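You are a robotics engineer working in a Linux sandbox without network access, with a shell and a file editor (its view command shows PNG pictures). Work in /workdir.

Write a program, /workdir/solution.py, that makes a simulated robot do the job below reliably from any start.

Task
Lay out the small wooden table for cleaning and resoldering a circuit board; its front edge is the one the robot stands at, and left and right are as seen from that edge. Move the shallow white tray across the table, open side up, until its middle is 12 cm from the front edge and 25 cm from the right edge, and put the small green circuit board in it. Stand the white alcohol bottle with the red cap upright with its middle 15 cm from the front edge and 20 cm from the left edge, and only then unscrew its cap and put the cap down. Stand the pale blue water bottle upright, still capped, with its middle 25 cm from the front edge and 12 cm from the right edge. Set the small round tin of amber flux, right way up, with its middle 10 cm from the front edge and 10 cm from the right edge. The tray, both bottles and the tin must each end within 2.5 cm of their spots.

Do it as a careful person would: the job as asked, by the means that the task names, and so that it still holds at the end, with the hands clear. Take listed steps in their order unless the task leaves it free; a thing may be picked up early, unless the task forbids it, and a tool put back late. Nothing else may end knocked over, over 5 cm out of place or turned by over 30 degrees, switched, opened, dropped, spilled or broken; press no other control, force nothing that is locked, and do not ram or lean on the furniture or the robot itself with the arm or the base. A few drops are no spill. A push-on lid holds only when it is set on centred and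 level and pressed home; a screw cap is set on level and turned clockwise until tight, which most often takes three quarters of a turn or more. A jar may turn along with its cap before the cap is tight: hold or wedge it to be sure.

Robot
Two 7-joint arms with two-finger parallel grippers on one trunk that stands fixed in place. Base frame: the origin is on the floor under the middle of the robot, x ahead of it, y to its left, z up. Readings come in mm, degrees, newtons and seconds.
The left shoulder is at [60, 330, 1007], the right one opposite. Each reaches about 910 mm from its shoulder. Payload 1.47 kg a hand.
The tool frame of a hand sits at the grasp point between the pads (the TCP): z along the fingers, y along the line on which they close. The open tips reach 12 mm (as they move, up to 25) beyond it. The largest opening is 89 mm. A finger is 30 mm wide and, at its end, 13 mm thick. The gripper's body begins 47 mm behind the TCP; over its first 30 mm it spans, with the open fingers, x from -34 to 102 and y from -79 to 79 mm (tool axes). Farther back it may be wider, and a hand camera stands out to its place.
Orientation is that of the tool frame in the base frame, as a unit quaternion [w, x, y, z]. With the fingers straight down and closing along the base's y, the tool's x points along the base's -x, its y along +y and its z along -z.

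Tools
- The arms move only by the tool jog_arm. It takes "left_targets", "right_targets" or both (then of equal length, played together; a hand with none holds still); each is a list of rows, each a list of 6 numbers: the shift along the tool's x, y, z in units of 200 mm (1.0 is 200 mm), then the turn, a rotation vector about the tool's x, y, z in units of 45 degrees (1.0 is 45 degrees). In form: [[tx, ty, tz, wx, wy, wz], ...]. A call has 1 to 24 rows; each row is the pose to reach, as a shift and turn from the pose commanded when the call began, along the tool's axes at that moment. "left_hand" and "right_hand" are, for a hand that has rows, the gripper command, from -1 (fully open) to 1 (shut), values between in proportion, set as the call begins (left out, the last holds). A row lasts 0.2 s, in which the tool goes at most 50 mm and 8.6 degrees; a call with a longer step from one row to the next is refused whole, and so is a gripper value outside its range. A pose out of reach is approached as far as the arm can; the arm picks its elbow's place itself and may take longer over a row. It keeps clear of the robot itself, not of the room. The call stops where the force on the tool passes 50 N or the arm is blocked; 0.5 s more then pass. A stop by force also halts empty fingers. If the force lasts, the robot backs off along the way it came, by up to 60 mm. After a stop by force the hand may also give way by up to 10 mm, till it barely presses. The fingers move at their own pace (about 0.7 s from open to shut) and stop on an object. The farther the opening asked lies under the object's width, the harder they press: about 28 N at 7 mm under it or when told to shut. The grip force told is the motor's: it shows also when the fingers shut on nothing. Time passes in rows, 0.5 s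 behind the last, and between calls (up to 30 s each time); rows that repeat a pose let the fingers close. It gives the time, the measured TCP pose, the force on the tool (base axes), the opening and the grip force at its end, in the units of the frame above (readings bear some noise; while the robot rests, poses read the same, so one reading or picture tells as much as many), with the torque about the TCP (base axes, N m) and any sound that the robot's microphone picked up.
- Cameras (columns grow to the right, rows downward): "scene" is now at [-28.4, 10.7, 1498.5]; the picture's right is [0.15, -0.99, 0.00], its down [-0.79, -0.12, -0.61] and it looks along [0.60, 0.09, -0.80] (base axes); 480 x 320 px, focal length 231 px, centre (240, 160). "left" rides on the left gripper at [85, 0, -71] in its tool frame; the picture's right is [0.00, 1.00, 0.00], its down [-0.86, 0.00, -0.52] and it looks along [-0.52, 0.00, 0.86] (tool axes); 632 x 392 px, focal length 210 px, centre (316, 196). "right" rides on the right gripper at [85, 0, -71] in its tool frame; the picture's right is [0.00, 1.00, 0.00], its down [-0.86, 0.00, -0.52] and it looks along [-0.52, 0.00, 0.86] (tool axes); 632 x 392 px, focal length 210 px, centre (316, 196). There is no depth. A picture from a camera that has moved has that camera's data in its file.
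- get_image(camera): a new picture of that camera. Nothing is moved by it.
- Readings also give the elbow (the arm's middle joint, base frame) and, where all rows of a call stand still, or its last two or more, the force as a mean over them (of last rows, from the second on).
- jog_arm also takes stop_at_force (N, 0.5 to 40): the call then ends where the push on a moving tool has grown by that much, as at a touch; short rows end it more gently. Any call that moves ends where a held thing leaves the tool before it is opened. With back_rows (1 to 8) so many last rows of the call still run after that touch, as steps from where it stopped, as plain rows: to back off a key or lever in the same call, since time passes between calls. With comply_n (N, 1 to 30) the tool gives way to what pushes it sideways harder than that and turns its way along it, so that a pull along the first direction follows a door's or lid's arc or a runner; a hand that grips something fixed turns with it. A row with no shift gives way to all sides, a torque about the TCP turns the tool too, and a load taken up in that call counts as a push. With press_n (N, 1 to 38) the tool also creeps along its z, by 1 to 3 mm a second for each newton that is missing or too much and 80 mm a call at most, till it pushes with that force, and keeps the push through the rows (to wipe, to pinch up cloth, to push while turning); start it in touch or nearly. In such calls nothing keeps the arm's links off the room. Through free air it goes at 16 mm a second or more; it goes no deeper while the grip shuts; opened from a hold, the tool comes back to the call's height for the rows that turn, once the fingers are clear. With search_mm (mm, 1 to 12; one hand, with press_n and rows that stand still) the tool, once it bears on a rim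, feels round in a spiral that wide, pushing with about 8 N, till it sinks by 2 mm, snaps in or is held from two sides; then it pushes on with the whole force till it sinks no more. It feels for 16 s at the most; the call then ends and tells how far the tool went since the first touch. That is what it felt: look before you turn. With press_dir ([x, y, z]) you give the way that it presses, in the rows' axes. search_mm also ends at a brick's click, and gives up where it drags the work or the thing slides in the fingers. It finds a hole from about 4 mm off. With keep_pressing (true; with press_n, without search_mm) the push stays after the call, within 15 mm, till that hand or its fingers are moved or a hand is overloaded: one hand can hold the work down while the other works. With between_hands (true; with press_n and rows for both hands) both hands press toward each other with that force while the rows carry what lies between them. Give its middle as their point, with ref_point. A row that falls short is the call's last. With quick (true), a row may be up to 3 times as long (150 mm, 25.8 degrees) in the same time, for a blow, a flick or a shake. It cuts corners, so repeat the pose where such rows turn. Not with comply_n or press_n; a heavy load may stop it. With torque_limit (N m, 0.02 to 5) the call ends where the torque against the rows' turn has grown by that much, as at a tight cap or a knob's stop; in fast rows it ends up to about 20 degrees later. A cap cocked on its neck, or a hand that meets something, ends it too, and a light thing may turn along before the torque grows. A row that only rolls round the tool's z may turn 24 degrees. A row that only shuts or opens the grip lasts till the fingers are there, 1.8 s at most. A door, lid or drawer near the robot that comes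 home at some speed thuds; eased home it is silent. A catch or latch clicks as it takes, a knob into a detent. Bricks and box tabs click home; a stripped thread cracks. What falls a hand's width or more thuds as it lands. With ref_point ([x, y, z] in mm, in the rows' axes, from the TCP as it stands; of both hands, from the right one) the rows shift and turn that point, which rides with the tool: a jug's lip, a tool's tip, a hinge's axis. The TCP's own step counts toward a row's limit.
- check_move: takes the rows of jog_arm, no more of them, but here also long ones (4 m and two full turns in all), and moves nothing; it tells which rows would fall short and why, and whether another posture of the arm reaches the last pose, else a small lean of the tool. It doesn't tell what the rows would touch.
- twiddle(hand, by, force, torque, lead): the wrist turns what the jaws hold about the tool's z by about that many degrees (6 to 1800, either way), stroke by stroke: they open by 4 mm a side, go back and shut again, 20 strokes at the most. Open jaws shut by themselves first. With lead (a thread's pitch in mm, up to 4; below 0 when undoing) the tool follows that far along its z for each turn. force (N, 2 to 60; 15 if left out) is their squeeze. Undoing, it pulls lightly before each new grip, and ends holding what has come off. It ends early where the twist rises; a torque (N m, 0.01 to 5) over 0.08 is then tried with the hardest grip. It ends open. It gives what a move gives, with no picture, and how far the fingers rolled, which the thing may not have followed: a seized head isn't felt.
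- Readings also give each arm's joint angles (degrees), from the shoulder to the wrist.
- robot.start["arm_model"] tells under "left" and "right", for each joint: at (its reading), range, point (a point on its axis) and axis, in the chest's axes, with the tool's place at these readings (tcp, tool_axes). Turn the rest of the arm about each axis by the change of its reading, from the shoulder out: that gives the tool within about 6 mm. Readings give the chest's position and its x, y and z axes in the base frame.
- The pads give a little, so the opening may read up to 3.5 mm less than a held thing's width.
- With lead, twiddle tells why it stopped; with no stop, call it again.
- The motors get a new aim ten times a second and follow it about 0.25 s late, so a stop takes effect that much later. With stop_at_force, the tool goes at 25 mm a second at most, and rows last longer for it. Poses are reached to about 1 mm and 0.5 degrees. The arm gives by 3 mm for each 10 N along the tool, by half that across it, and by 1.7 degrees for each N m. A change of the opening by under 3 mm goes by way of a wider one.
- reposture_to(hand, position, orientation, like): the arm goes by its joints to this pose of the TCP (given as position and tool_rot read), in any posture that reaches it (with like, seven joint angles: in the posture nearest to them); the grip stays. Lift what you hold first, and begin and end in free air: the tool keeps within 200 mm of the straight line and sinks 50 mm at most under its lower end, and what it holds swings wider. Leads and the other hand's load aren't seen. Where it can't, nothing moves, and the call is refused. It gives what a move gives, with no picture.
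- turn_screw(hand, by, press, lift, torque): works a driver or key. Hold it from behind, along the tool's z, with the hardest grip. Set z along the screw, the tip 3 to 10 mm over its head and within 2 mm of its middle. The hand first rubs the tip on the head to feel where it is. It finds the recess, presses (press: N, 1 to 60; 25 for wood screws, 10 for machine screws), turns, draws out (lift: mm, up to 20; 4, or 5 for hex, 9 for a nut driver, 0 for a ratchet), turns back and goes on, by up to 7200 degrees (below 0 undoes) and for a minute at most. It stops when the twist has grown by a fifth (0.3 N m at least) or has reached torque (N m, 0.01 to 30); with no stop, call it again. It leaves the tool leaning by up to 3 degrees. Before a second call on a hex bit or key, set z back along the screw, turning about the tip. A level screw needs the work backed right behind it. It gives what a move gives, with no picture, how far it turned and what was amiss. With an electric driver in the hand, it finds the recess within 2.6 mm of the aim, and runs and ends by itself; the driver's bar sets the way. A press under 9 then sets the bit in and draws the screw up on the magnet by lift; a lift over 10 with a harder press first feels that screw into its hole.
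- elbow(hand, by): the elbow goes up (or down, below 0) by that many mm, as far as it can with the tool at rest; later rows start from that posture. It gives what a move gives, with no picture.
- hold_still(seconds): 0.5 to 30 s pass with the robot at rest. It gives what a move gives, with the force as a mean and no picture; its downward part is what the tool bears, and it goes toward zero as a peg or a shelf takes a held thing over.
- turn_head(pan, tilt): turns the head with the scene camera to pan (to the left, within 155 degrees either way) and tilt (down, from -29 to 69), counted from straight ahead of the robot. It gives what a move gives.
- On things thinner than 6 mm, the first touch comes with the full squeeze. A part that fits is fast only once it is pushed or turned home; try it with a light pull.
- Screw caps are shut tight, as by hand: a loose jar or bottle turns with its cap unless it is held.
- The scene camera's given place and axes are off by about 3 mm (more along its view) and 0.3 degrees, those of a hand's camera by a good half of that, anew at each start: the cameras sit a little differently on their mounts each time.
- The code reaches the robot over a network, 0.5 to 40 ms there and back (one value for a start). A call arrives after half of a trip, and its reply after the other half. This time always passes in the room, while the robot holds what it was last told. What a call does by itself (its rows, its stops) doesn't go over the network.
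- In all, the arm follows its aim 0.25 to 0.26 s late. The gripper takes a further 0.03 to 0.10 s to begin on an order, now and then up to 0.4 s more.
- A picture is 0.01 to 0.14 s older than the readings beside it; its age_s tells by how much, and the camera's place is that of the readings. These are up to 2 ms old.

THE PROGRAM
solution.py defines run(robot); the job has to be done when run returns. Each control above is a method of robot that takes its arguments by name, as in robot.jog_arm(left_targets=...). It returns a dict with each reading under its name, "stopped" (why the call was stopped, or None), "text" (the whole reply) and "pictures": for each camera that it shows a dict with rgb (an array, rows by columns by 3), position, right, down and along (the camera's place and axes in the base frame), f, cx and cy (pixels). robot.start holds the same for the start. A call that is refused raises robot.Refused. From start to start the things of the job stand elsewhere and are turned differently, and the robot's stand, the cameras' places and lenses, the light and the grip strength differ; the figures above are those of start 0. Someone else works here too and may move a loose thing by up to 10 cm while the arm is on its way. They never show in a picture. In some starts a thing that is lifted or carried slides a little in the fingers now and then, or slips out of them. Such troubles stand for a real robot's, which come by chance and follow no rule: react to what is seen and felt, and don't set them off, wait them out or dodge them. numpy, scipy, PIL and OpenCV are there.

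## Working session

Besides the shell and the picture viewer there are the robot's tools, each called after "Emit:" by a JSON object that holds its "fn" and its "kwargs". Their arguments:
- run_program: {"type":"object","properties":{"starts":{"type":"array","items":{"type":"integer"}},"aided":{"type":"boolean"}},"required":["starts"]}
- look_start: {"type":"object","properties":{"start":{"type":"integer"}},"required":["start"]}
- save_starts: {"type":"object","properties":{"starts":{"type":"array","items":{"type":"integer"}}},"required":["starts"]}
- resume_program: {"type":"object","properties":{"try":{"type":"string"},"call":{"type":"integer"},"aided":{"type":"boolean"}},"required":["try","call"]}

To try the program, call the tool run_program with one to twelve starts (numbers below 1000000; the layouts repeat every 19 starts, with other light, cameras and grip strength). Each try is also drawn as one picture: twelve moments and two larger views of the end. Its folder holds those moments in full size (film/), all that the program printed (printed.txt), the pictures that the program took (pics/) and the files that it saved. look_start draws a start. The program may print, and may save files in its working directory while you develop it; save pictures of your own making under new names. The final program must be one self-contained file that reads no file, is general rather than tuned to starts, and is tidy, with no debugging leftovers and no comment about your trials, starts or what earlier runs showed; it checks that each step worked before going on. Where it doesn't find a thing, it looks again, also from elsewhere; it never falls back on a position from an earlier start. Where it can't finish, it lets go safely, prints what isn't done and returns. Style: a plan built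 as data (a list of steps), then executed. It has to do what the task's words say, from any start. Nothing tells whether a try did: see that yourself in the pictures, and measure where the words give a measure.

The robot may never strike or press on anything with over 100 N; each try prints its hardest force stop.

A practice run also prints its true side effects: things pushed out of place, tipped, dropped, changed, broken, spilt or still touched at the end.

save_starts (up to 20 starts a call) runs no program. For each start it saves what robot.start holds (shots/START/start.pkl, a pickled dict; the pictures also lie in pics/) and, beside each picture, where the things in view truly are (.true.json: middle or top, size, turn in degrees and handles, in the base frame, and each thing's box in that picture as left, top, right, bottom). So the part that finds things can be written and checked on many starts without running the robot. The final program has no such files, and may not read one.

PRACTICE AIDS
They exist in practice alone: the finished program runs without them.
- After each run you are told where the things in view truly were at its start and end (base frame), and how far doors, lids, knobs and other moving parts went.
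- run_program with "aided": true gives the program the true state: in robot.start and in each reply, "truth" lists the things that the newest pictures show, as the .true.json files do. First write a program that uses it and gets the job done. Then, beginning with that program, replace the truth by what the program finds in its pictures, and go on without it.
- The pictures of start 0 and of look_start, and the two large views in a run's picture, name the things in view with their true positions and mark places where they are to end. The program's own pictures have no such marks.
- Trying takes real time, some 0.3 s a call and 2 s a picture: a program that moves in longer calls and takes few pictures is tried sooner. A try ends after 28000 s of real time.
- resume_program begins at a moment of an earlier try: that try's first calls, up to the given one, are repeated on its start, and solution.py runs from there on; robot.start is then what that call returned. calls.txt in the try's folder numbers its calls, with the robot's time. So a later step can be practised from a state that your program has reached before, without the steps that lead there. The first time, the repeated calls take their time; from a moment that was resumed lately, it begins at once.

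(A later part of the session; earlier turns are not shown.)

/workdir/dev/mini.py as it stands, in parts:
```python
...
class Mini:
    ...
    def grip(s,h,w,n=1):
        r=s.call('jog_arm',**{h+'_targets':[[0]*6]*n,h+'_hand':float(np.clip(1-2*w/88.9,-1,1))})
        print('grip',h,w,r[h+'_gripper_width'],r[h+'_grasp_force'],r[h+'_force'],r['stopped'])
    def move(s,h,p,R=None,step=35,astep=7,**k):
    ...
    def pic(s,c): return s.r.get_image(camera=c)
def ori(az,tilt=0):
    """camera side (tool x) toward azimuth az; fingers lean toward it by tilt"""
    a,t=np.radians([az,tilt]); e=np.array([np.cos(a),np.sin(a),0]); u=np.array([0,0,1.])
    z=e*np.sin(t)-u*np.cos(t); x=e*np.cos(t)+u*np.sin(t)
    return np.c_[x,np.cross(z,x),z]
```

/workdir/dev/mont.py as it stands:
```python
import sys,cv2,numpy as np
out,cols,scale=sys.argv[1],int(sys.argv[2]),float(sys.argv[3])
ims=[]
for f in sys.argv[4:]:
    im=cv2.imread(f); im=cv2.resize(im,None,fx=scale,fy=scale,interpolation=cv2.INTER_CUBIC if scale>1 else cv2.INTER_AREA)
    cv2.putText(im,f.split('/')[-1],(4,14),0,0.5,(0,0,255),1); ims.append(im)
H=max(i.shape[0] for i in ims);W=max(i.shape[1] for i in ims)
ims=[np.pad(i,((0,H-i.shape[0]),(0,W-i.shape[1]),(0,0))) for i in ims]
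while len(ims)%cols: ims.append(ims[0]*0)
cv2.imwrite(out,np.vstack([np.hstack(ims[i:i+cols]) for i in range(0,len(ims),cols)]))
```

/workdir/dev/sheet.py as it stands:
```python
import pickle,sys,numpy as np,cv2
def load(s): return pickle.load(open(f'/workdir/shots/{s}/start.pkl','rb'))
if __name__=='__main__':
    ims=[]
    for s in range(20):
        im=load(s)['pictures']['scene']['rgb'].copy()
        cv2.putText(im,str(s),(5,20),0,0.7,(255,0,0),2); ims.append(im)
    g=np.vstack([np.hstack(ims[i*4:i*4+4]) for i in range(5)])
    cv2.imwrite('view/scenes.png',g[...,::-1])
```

View /workdir/view/a.png

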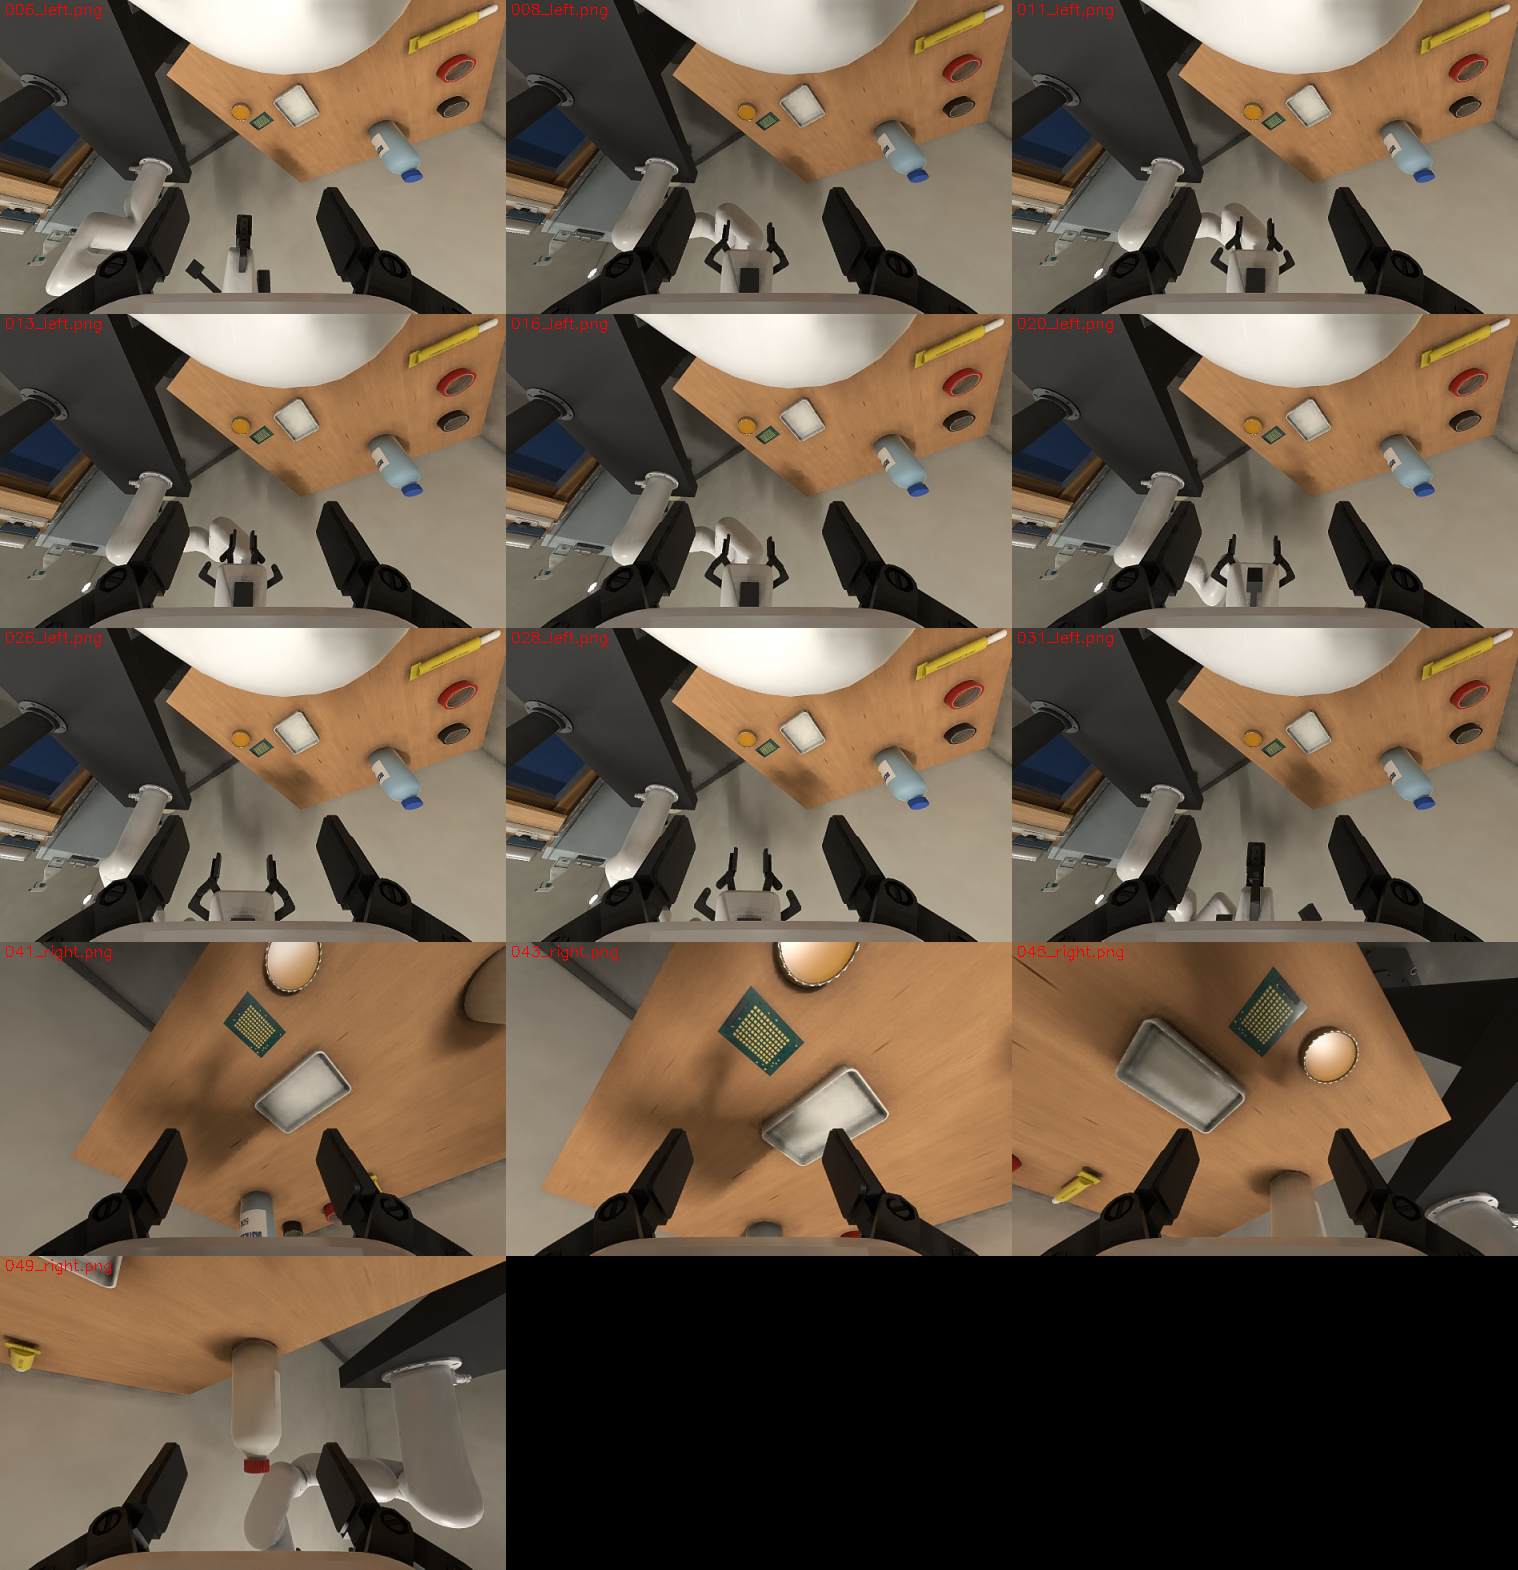

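```bash
cd /workdir; cat > dev/kin0.py <<'E'
import numpy as np
from scipy.spatial.transform import Rotation as Rot
from sheet import load
from mini import ori
def rot(a,t):
    K=np.array([[0,-a[2],a[1]],[a[2],0,-a[0]],[-a[1],a[0],0]]); return np.eye(3)+np.sin(t)*K+(1-np.cos(t))*K@K
class Arm:
    def __init__(s,st,h):
        m=st['arm_model'][h]; s.q0=np.radians(m['at']); s.P=np.array(m['point'])+st['chest position']; s.A=np.array(m['axis']); s.A/=np.linalg.norm(s.A,axis=1)[:,None]
        s.t=np.array(m['tcp'])+st['chest position']; s.T=np.array(m['tool_axes']).T; s.lim=np.radians(m['range'])
    def fk(s,q):
        R=np.eye(3);t=np.zeros(3);P=[];A=[]
        for i in range(7):
            P.append(R@s.P[i]+t);A.append(R@s.A[i]); r=rot(s.A[i],q[i]-s.q0[i]); t=t+R@(s.P[i]-r@s.P[i]); R=R@r
        return R@s.t+t,R@s.T,np.array(P),np.array(A)
    def step(s,q,p,R,n=3):
        for _ in range(n):
            a,A,P,X=s.fk(q); e=np.r_[(p-a)/1000,Rot.from_matrix(R@A.T).as_rotvec()]
            J=np.r_[np.cross(X,a-P).T/1000,X.T]
            q=q+J.T@np.linalg.solve(J@J.T+1e-5*np.eye(6),e)
        return q
    def line(s,q,p,R,n=30):
        a,A,_,_=s.fk(q); rv=Rot.from_matrix(A.T@R).as_rotvec()
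        for i in range(1,n+1): q=s.step(q,a+(p-a)*i/n,A@Rot.from_rotvec(rv*i/n).as_matrix())
        return q
if __name__=='__main__':
    np.set_printoptions(precision=1,suppress=True,linewidth=150)
    st=load(0); r=Arm(st,'right'); l=Arm(st,'left')
    for a in (l,r):
        p,R,P,A=a.fk(np.zeros(7)); print(p,R,P,A,sep='\n')
    q=r.line(r.q0,np.array([376.2,-269.1,1073.7]),ori(180)); print(np.degrees(q),'[45.2, -34.8, -24.9, 127.5, -13.8, 84.7, -154.5]')
    q=r.line(np.radians([45.2, -34.8, -24.9, 127.5, -13.8, 84.7, -154.5]),np.array([376.2,-269.1,1073.7]),ori(90)); print(np.degrees(q),'[23.7, -31.0, -9.4, 127.6, -5.0, 83.1, -73.3]')
    q=r.line(r.q0,np.array([430,-130,1030.]),ori(180)); print(np.degrees(q),'[51.2, -12.0, -20.8, 118.5, -4.5, 72.8, -147.8]')
    q=l.line(l.q0,np.array([430,200,1100.]),ori(180)); print(np.degrees(q),'[89.3, -32.2, -51.3, 110.9, -24.6, 90.4, -137.5]')
    q=r.line(np.radians([139.6, -79.8, -54.8, 111.7, -64.5, 117.1, -8.8]),np.array([430,-130,1030.]),ori(0)); print(np.degrees(q),'[130.9, -66.0, -61.0, 113.0, -55.8, 104.8, 74.8]')
    q=r.line(np.radians([-78.1, -58.2, 98.9, 103.5, 60.2, 75.5, 94.7]),np.array([430,0,1000.]),ori(-90)); print(np.degrees(q),'[-66.5, -49.3, 80.6, 103.2, 48.4, 88.3, 97.4]')
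    q=r.line(np.radians([-66.5, -49.3, 80.6, 103.2, 48.4, 88.3, 97.4]),np.array([430,80,910.]),ori(-90,-50)); print(np.degrees(q),'[-70.5, -34.4, 98.1, 127.7, 98.7, 67.9, 63.2]')
    print(r.fk(np.radians([-70.5, -34.4, 98.1, 127.7, 98.7, 67.9, 63.2]))[0])
E
cd dev; python3 kin0.py
```

```text
[ -41.1  329.9 1889.5]
[[-1. -0. -0.]
 [ 0. -1. -0.]
 [-0. -0.  1.]]
[[  60.   329.9 1007.2]
 [  60.   329.9 1007.2]
 [  60.   329.9 1300.2]
 [ 112.5  329.9 1300.2]
 [  34.9  329.9 1642.7]
 [  34.9  329.9 1642.7]
 [ -41.1  329.9 1739.7]]
[[ 0.  0. -1.]
 [ 0.  1.  0.]
 [ 0. -0. -1.]
 [-0.  1.  0.]
 [-0.  0. -1.]
 [ 0.  1.  0.]
 [ 0.  0. -1.]]
[ -41.1 -330.  1889.4]
[[-1.  0. -0.]
 [-0. -1. -0.]
 [-0. -0.  1.]]
[[  60.  -330.1 1007.2]
 [  60.  -330.1 1007.2]
 [  60.  -330.1 1300.2]
 [ 112.5 -330.1 1300.1]
 [  35.  -330.1 1642.5]
 [  35.  -330.1 1642.5]
 [ -41.1 -330.1 1739.6]]
[[ 0.  0.  1.]
 [ 0.  1.  0.]
 [-0.  0.  1.]
 [-0.  1.  0.]
 [ 0.  0.  1.]
 [-0.  1.  0.]
 [-0. -0.  1.]]
[  45.7  -34.7  -25.1  127.2  -14.    85.1 -154.1] [45.2, -34.8, -24.9, 127.5, -13.8, 84.7, -154.5]
[ 24.3 -31.1 -10.  127.6  -5.2  83.1 -73.6] [23.7, -31.0, -9.4, 127.6, -5.0, 83.1, -73.3]
[  51.6  -12.1  -21.   118.5   -4.5   72.9 -147.7] [51.2, -12.0, -20.8, 118.5, -4.5, 72.8, -147.8]
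[  89.8  -32.3  -51.6  110.7  -24.7   90.7 -137.4] [89.3, -32.2, -51.3, 110.9, -24.6, 90.4, -137.5]
[131.  -66.6 -60.8 113.1 -55.9 104.8  74.8] [130.9, -66.0, -61.0, 113.0, -55.8, 104.8, 74.8]
[-66.4 -49.   80.6 103.3  48.2  88.2  97.5] [-66.5, -49.3, 80.6, 103.2, 48.4, 88.3, 97.4]
[-70.1 -35.2  98.1 127.8  99.6  67.8  63. ] [-70.5, -34.4, 98.1, 127.7, 98.7, 67.9, 63.2]
[430.7  77.8 912.2]
```

```bash
cd /workdir; cat dev/mini.py > solution.py; cat >> solution.py <<'E'
def roll(R,a): return R@Rot.from_euler('z',a,degrees=True).as_matrix()
def run(robot):
    m=Mini(robot)
    m.move('right',[400,-250,1080],ori(100))
    m.move('right',[420,-250,1080],ori(20))
    m.move('left',[420,200,1150],ori(-90))
    m.move('right',[600,-130,1010],ori(45,90))
    m.move('left',[540,-130,1230],ori(-60,31))
    m.pic('left'); m.pic('scene')
    for w in [60,35]:
        m.grip('right',w); m.pic('left')
    m.grip('right',89)
    m.move('right',[600,-130,1010],roll(ori(45,90),90)); m.pic('left'); m.pic('scene')
    m.move('right',[600,-130,1010],roll(ori(45,90),0))
    m.move('right',[600,-130,1010],roll(ori(45,90),-90)); m.pic('left'); m.pic('scene')
    m.move('left',[500,-170,1280],ori(-90,31)); m.pic('left')
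    m.move('right',[600,-130,1010],roll(ori(45,90),0)); m.pic('left')
    m.move('left',[400,300,1200],ori(-40,0))
    m.move('right',[640,-60,900],ori(10,90)); m.pic('right')
    m.move('right',[690,-50,850],ori(8,90)); m.pic('right')
E
```

```text
(no output)
```

Emit:
{"fn": "run_program", "kwargs": {"starts": [0], "aided": true}}

```text
start 0: the program ran to its end; ended at 41 s after 28 calls; force stops 0; side effects: none; picture: runs/004_start0/film.png
truly, at the start (base frame, mm): parts tray middle [551.0, 25.0, 768.0], turned -45.0 degrees; side table top [629.0, -177.0, 760.0], turned -45.0 degrees; bare logic board middle [466.0, -37.0, 761.0], turned -132.0 degrees; alcohol bottle middle [424.0, 212.0, 846.0], turned -45.0 degrees; side table middle [658.0, 50.0, 380.0], turned -45.0 degrees; distilled water bottle middle [819.0, -31.0, 846.0], turned 63.0 degrees; flux tin middle [407.0, -3.0, 767.0], turned 176.0 degrees; lid middle [424.0, 212.0, 927.0], turned -45.0 degrees
truly, at the end (base frame, mm): parts tray middle [551.0, 25.0, 768.0], turned -45.0 degrees; side table top [629.0, -177.0, 760.0], turned -45.0 degrees; bare logic board middle [466.0, -37.0, 761.0], turned -132.0 degrees; alcohol bottle middle [424.0, 212.0, 846.0], turned -45.0 degrees; side table middle [658.0, 50.0, 380.0], turned -45.0 degrees; distilled water bottle middle [819.0, -31.0, 846.0], turned 63.0 degrees; flux tin middle [407.0, -3.0, 767.0], turned 176.0 degrees; lid middle [819.0, -31.0, 927.0], turned 63.0 degrees; lid middle [424.0, 212.0, 927.0], turned -45.0 degrees; tape roll middle [856.0, 149.0, 770.0], turned -45.0 degrees; glue tube middle [776.0, 211.0, 770.0], turned 35.0 degrees; tape roll middle [943.0, 61.0, 770.0], turned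 95.0 degrees
move right [ 400. -250. 1080.] err [-1.3 -1.3  0.1] 0.3 J [32.1, -26.2, -14.7, 122.4, -6.3, 83.3, -80.3] F [-0.9, -0.5, -0.3] w 88.6 None []
move right [ 420. -250. 1080.] err [0.6 1.2 0.7] 0.4 J [17.4, -21.4, -3.8, 119.5, -1.4, 81.6, -6.1] F [0.2, 0.4, 0.5] w 88.6 None []
move left [ 420.  200. 1150.] err [ 0.2  0.4 -0.8] 0.1 J [70.6, -22.5, -38.3, 103.2, -13.9, 94.6, -56.6] F [0.1, -0.3, 0.4] w 88.9 None []
move right [ 600. -130. 1010.] err [ 0.8  0.2 -1.6] 0.5 J [115.5, -87.2, -91.1, 144.0, -2.9, -34.8, -85.3] F [-0.5, 0.2, -0.7] w 88.6 None []
move left [ 540. -130. 1230.] err [-0.7 -1.7  0.5] 0.3 J [64.7, 26.1, -40.2, 54.8, 31.7, 76.6, -28.1] F [0.1, -0.7, 0.6] w 88.9 None []
grip right 60 60.1 0.1 [-0.2, 0.1, 0.2] None
grip right 35 34.9 0.0 [0.2, 0.3, 0.4] None
grip right 89 88.9 0.0 [0.1, 0.4, 0.7] None
move right [ 600. -130. 1010.] err [-1.1 -0.7 -0.4] 0.3 J [116.5, -103.6, -80.1, 142.9, 23.2, -36.5, -28.7] F [0.1, 0.1, -0.6] w 88.9 None []
move right [ 600. -130. 1010.] err [1.3 0.3 0.2] 0.5 J [115.9, -81.5, -95.0, 143.5, -12.6, -35.5, -73.2] F [-0.4, 0.1, -0.9] w 88.9 None []
move right [ 600. -130. 1010.] err [-1.   0.2  0.3] 0.5 J [123.1, -58.2, -112.3, 138.8, -41.9, -45.5, -121.2] F [-0.3, -0.4, 0.2] w 88.9 None []
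move left [ 500. -170. 1280.] err [ 19.4  19.7 -24.9] 14.9 J [46.7, 39.5, -27.1, 23.1, 38.8, 94.3, -34.4] F [0.2, 0.4, -0.3] w 88.9 None ['left hand out of reach, approached as far as the arm can: row 3 (row 3: the arm is stretched; short by 7.0 mm and 3.0 degrees)']
move right [ 600. -130. 1010.] err [0.1 0.8 0. ] 0.4 J [115.6, -81.4, -95.0, 143.6, -12.9, -34.7, -72.7] F [0.6, -0.5, 0.1] w 88.9 None []
move left [ 400.  300. 1200.] err [-1.3  0.5  0. ] 0.3 J [55.1, -27.1, -33.0, 98.1, -14.6, 104.5, -18.8] F [0.0, 0.7, 0.1] w 88.9 None []
move right [640. -60. 900.] err [ 0.2  1.1 -0.1] 0.5 J [162.3, -96.5, -104.0, 113.2, -12.5, -87.4, -79.6] F [1.0, -0.5, 0.0] w 88.9 None []
move right [690. -50. 850.] err [-26.3  -5.2  26.9] 1.2 J [164.9, -98.7, -104.9, 105.8, -13.6, -84.2, -77.9] F [-0.1, 0.6, 0.2] w 88.9 stopped in row 3 (right hand): the arm was blocked (forearm on something outside); the commanded pose is now the measured one ['the right forearm leant on something, up to 18 N', 'stops so far: 1', 'stopped in row 3 (right hand): the arm was blocked (forearm on something outside); the commanded pose is now the measured one']
```

```bash
cd /workdir; ls runs/004_start0/pics | grep png | tr '\n' ' '; python3 dev/mont.py view/a.png 3 1 $(ls runs/004_start0/pics/*.png | grep -v 000_)
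```

```text
000_left.png 000_right.png 000_scene.png 008_left.png 009_scene.png 011_left.png 013_left.png 017_left.png 018_scene.png 022_left.png 023_scene.png 025_left.png 027_left.png 031_right.png 033_right.png 
```

View /workdir/view/a.png

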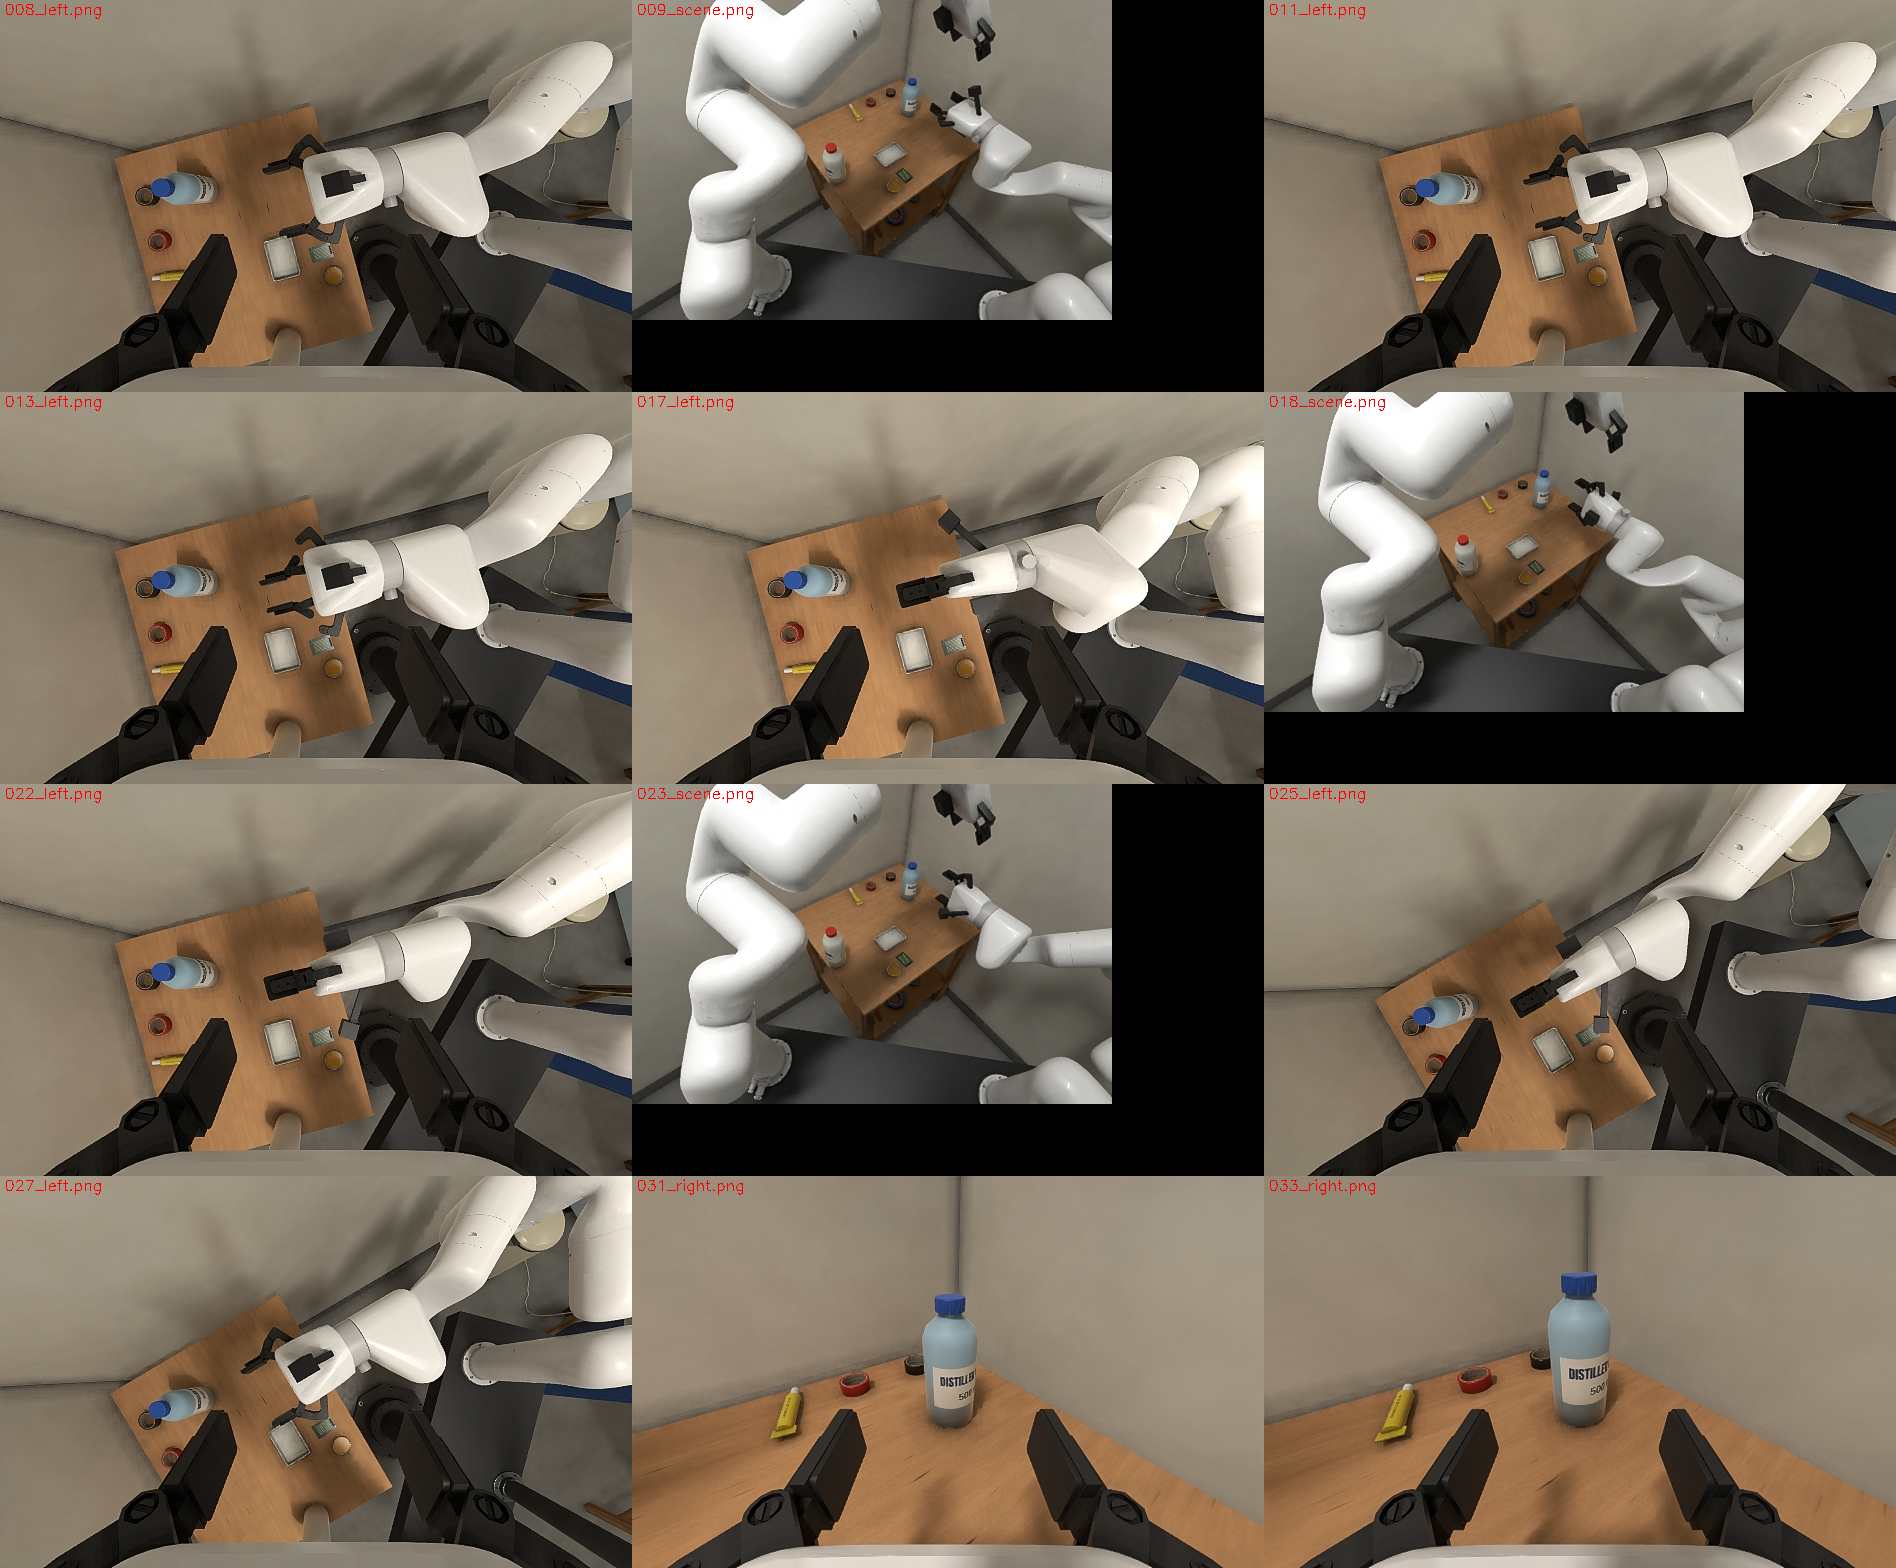

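```bash
cd /workdir; cat > dev/rect.py <<'E'
import json,cv2,numpy as np
def cam(f):
    c=json.load(open(f+'.json')); c={k:np.array(v) for k,v in c.items()}; c['rgb']=cv2.imread(f+'.png')[...,::-1]; return c
def proj(c,P):
    d=P-c['position']; z=d@c['along']; return np.stack([c['cx']+c['f']*(d@c['right'])/z,c['cy']+c['f']*(d@c['down'])/z],-1)
def plane(c,o,a,b,ra,rb,k=3,grid=20):
    A,B=np.meshgrid(np.arange(ra[0],ra[1],1/k),np.arange(rb[1],rb[0],-1/k))
    uv=proj(c,o+A[...,None]*a+B[...,None]*b).astype(np.float32)-0.5
    im=np.ascontiguousarray(cv2.remap(np.ascontiguousarray(c['rgb']),uv[...,0],uv[...,1],cv2.INTER_CUBIC)); ov=im.copy()
    for x in range(int(np.ceil(ra[0]/grid))*grid,ra[1],grid):
        X=int((x-ra[0])*k); cv2.line(ov,(X,0),(X,5000),(0,255,255),1); cv2.putText(im,str(x),(X+1,10),0,0.35,(255,0,0)); cv2.putText(ov,str(x),(X+1,10),0,0.35,(255,0,0))
    for y in range(int(np.ceil(rb[0]/grid))*grid,rb[1],grid):
        Y=int((rb[1]-y)*k); cv2.line(ov,(0,Y),(5000,Y),(0,255,255),1); cv2.putText(im,str(y),(1,Y-1),0,0.35,(255,0,0)); cv2.putText(ov,str(y),(1,Y-1),0,0.35,(255,0,0))
    return cv2.addWeighted(im,0.7,ov,0.3,0)
E
cd dev; python3 - <<'E'
from rect import *
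from mini import *
d='../runs/004_start0/pics/'
R=ori(45,90); o=np.array([600,-130,1010.])
ims=[plane(cam(d+n),o,R[:,2],R[:,1],(-320,40),(-125,125),2.6) for n in ['008_left','013_left','017_left','022_left']]
cv2.imwrite('../view/a.png',np.vstack([np.hstack(ims[:2]),np.hstack(ims[2:])])[...,::-1])
c=cam(d+'033_right'); o=np.array([819,-31,760.]); e=o-c['position']; e[2]=0; e/=np.linalg.norm(e)
a=plane(c,o,np.cross(e,[0,0,1]),np.array([0,0,1.]),(-60,60),(-20,190),4,10)
c=cam('../runs/003_start0/pics/049_right'); o=np.array([424,212,760.]); e=o-c['position']; e[2]=0; e/=np.linalg.norm(e)
b=plane(c,o,np.cross(e,[0,0,1]),np.array([0,0,1.]),(-60,60),(-20,190),4,10)
ex=np.array([1,-1,0])/2**.5; ey=np.array([1,1,0])/2**.5
t=plane(cam('../runs/003_start0/pics/043_right'),np.array([551,25,776.]),ex,ey,(-70,70),(-52,53),4,10)
u=plane(cam('../runs/003_start0/pics/045_right'),np.array([551,25,776.]),ex,ey,(-70,70),(-52,53),4,10)
cv2.imwrite('../view/b.png',np.hstack([a,b,np.vstack([t,u])])[...,::-1])
c=cam('../shots/0/pics/000_right'); o=np.array([658,50,0.])-320*ex-280*ey
a=plane(c,o,ex,ey,(-500,900),(-700,800),0.6,100)
c=cam('../shots/0/pics/000_left'); b=plane(c,o,ex,ey,(-500,900),(-700,800),0.6,100)
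cv2.imwrite('../view/c.png',np.hstack([a,b])[...,::-1])
E
```

```text
(no output)
```

View /workdir/view/a.png

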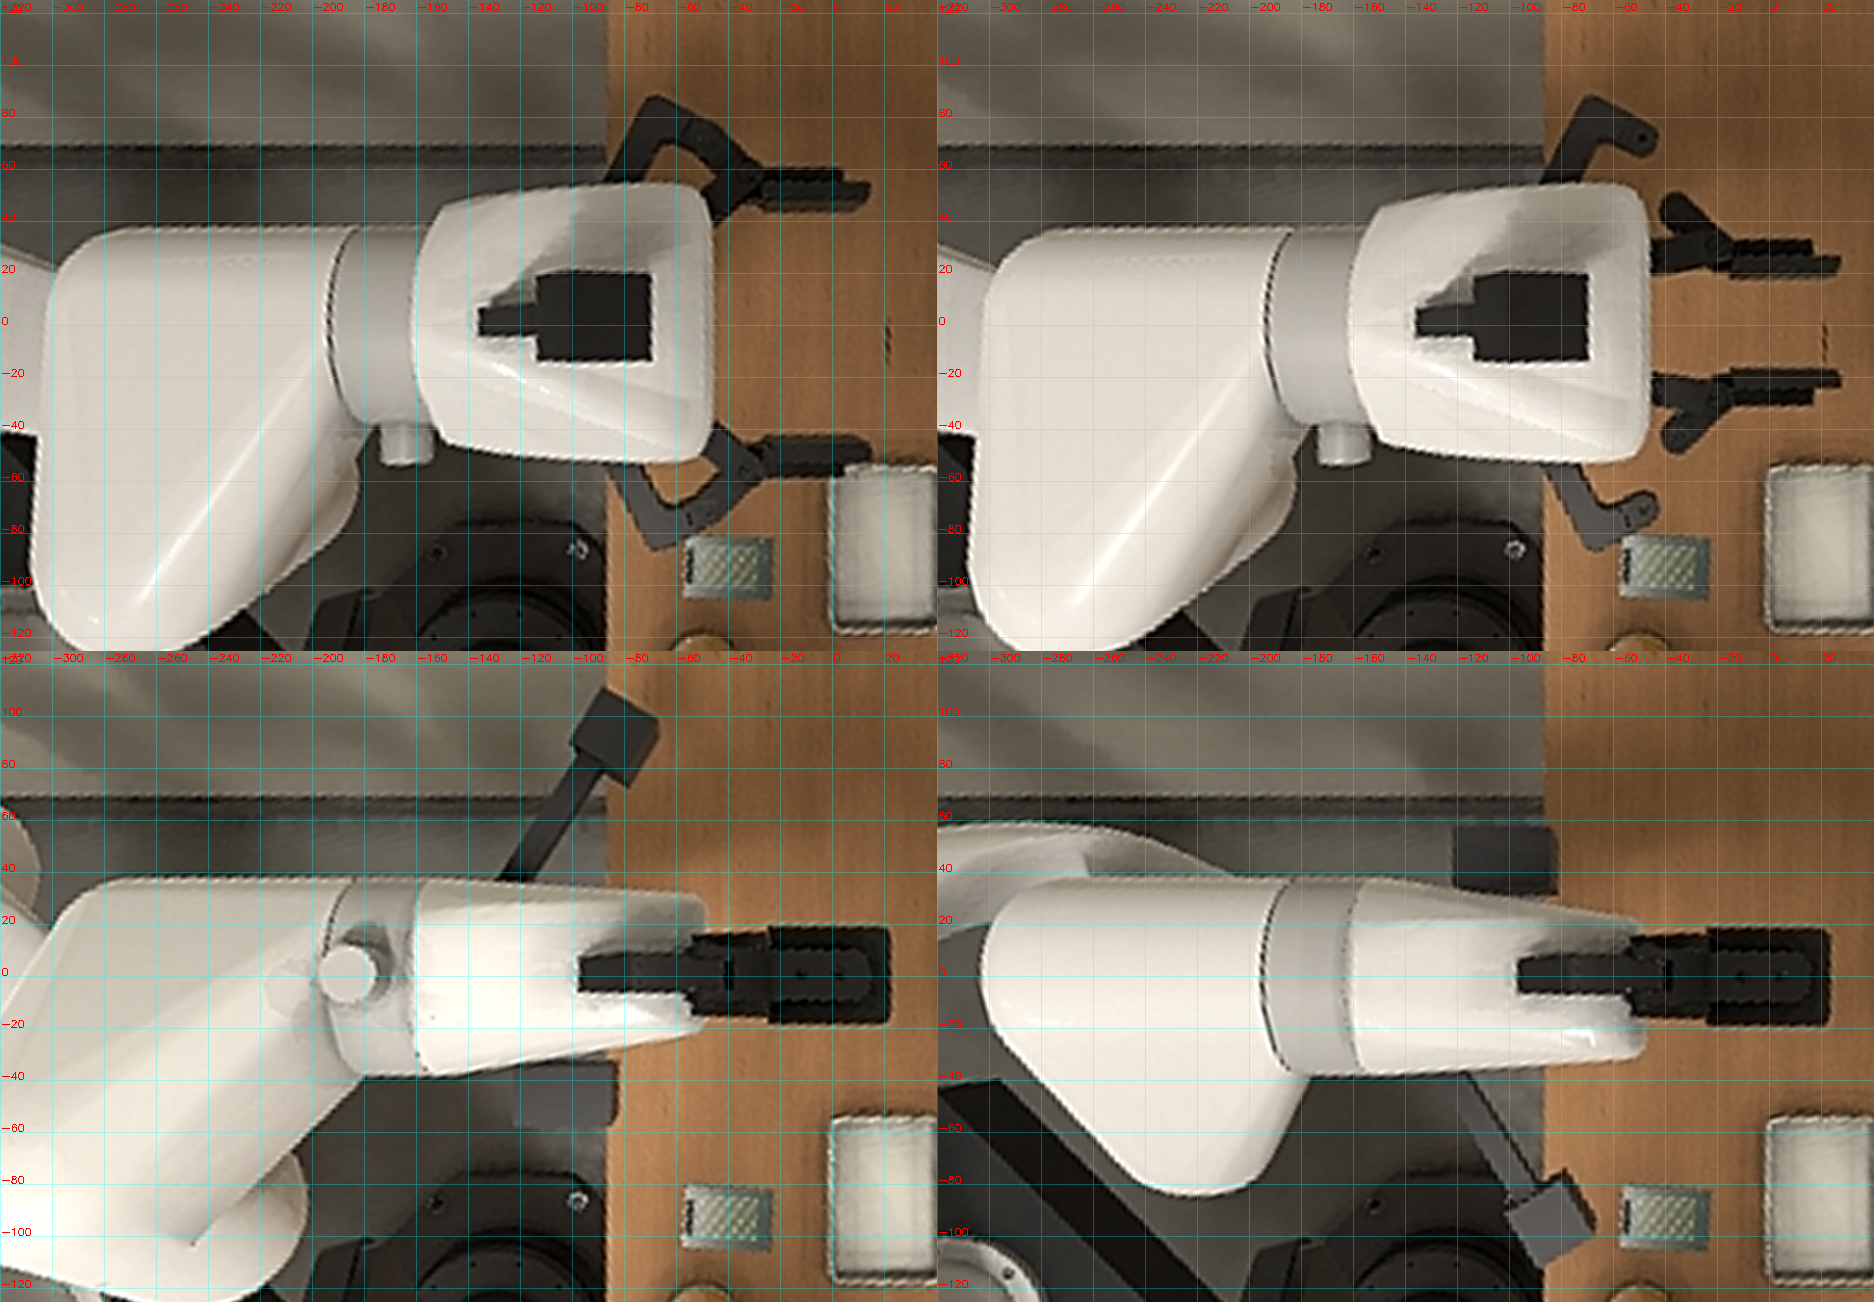

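View /workdir/view/b.png

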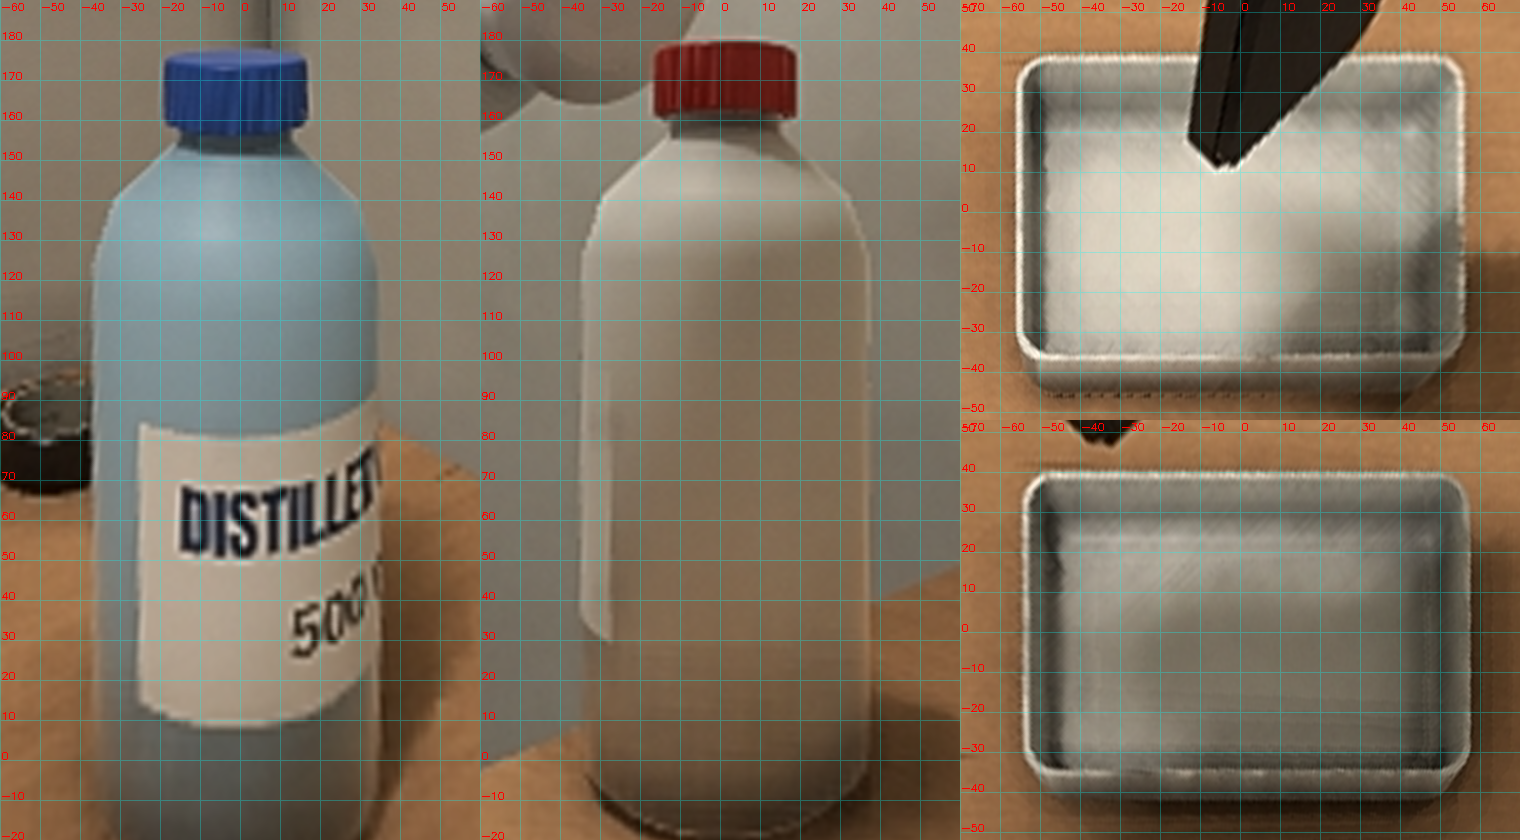

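View /workdir/view/c.png

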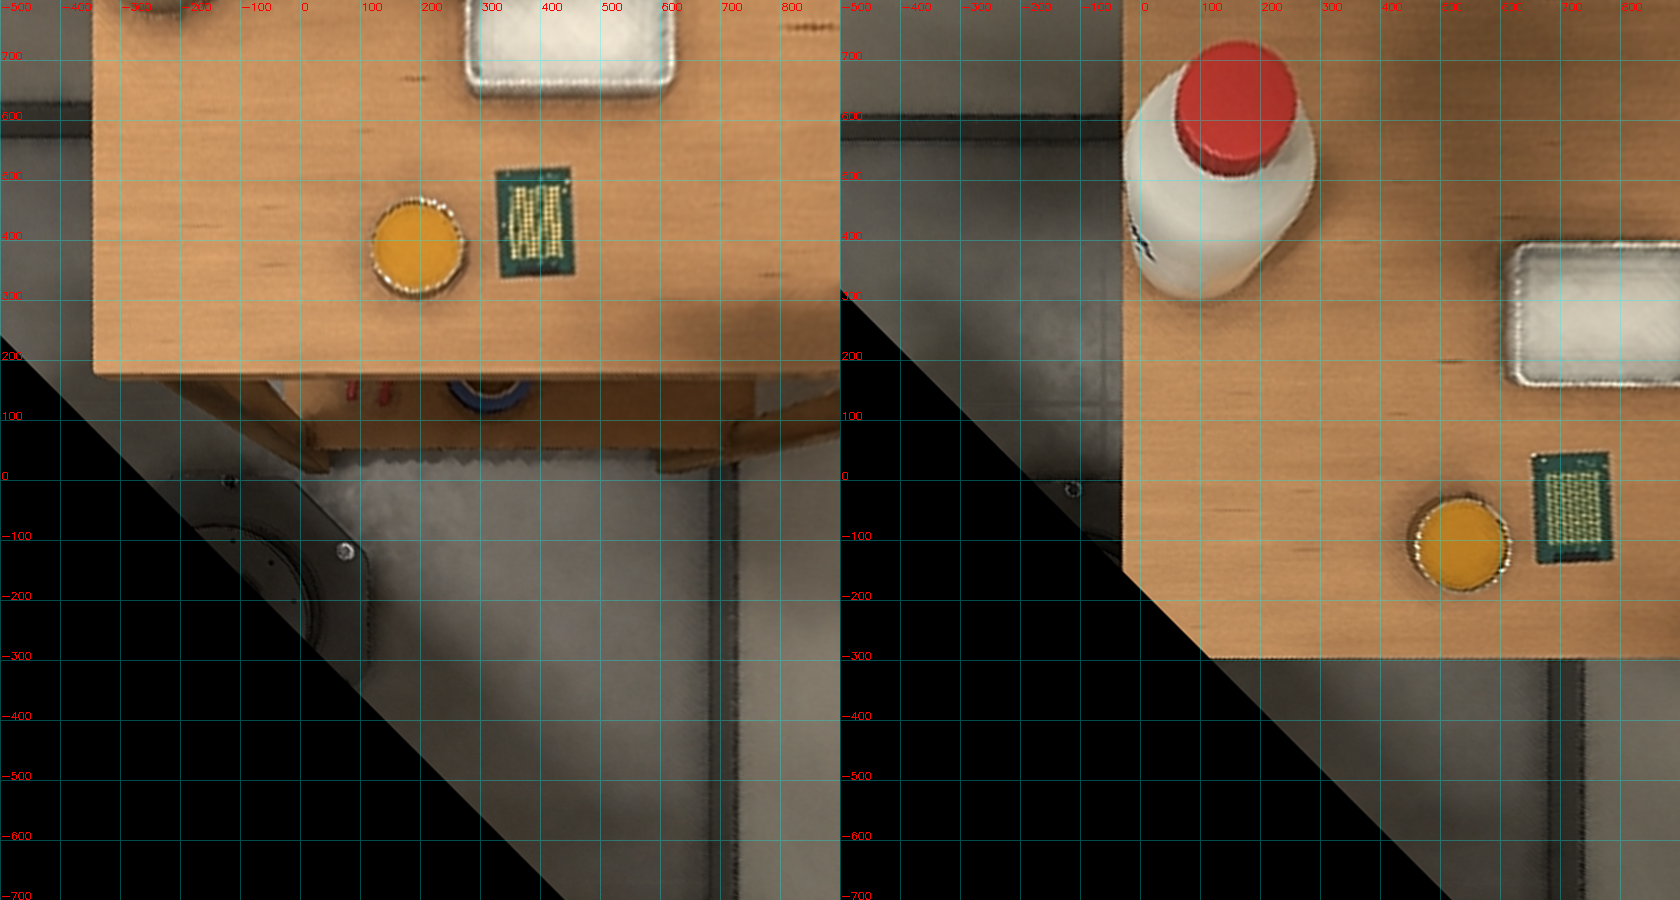

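```bash
cd /workdir; cat > dev/geo1.py <<'E'
import numpy as np
from scipy.spatial.transform import Rotation
UP=np.array([0,0,1.])
def turn(axis,angle):
    x,y,z=axis; k=np.array([[0,-z,y],[z,0,-x],[-y,x,0]])
    return np.eye(3)+np.sin(angle)*k+(1-np.cos(angle))*k@k
def tip_reach(w): return 12+np.sqrt(55**2-(w/2-9)**2)-42
def hand_spheres(w):
    tip,s=tip_reach(w),[]
    for side in (-1,1):
        s+=[(x,side*(w/2+7),tip-back,7) for x in (-9,0,9) for back in (7,19,31)]
        s+=[(0,side*(w/2+11),tip-44,14),(0,side*(w/2+24),tip-58,12),(0,side*72,-62,17)]
        s+=[(x,side*y,-62,16) for x in (-6,18) for y in (13,38)]
        s+=[(3,side*22,-95,36),(0,side*14,-135,41)]
    s+=[(-46,0,-105,26),(91,0,-84,23),(62,0,-104,12),(0,0,-175,46),(0,0,-220,42),(0,0,-265,42)]
    return np.array(s,float)
def arm_spheres(P,A):
    sh,el,wr=P[1],P[3],P[5]
    fore=np.sign(A[4]@(el-wr))*A[4]
    s=[(*(wr+k*A[5]),52) for k in (-35,35)]
    s+=[(*(wr+d*fore+k*A[5]),48) for d in (70,) for k in (-35,35)]
    s+=[(*(wr+d*fore),56) for d in (130,190,250,310)]
    s+=[(*(el+k*A[3]),58) for k in (-35,35)]
    s+=[(*(sh+(P[2]-sh)*f),60) for f in (0.3,0.55,0.8)]
    s+=[(*(sh+k*A[1]),62) for k in (-40,40)]
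    return np.array(s)
E
cd dev; python3 - <<'E'
from rect import *
from kin0 import *
from geo1 import *
st=load(0); r=Arm(st,'right'); l=Arm(st,'left')
def draw(c,cfgs,k=2):
    im=cv2.resize(np.ascontiguousarray(c['rgb']),None,fx=k,fy=k,interpolation=cv2.INTER_CUBIC)
    for a,q in cfgs:
        p,R,P,A=a.fk(np.radians(q)); h=hand_spheres(89); S=np.r_[np.c_[h[:,:3]@R.T+p,h[:,3]],arm_spheres(P,A)]
        for s in S:
            th=np.linspace(0,2*np.pi,30); d=s[:3]-c['position']; n=d/np.linalg.norm(d); e=np.cross(n,[0.3,0.5,0.1]); e/=np.linalg.norm(e); f=np.cross(n,e)
            pts=s[:3]+s[3]*(np.outer(np.cos(th),e)+np.outer(np.sin(th),f))
            if ((pts-c['position'])@c['along']).min()<20: continue
            cv2.polylines(im,[(proj(c,pts)*k).astype(np.int32)],True,(255,0,0),1)
    return cv2.resize(im,(950,620))
d='../runs/004_start0/pics/'
L=[64.7, 26.1, -40.2, 54.8, 31.7, 76.6, -28.1]
a=draw(cam(d+'008_left'),[(r,[115.5, -87.2, -91.1, 144.0, -2.9, -34.8, -85.3])])
b=draw(cam(d+'023_scene'),[(r,[123.1, -58.2, -112.3, 138.8, -41.9, -45.5, -121.2]),(l,L)])
c=draw(cam('../shots/0/pics/000_scene'),[(r,np.degrees(r.q0)),(l,np.degrees(l.q0))])
e=draw(cam(d+'022_left'),[(r,[123.1, -58.2, -112.3, 138.8, -41.9, -45.5, -121.2])])
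cv2.imwrite('../view/a.png',np.vstack([np.hstack([a,b]),np.hstack([c,e])])[...,::-1])
c=cam('../runs/003_start0/pics/006_left')
ims=[plane(cam(f),np.array([0,0,740.]),np.array([0,-1.,0]),np.array([1.,0,0]),(-500,500),(-300,300),0.9,50) for f in ['../shots/11/pics/000_scene','../runs/003_start0/pics/006_left']]
cv2.imwrite('../view/b.png',np.hstack(ims)[...,::-1])
E
```

```text
(no output)
```

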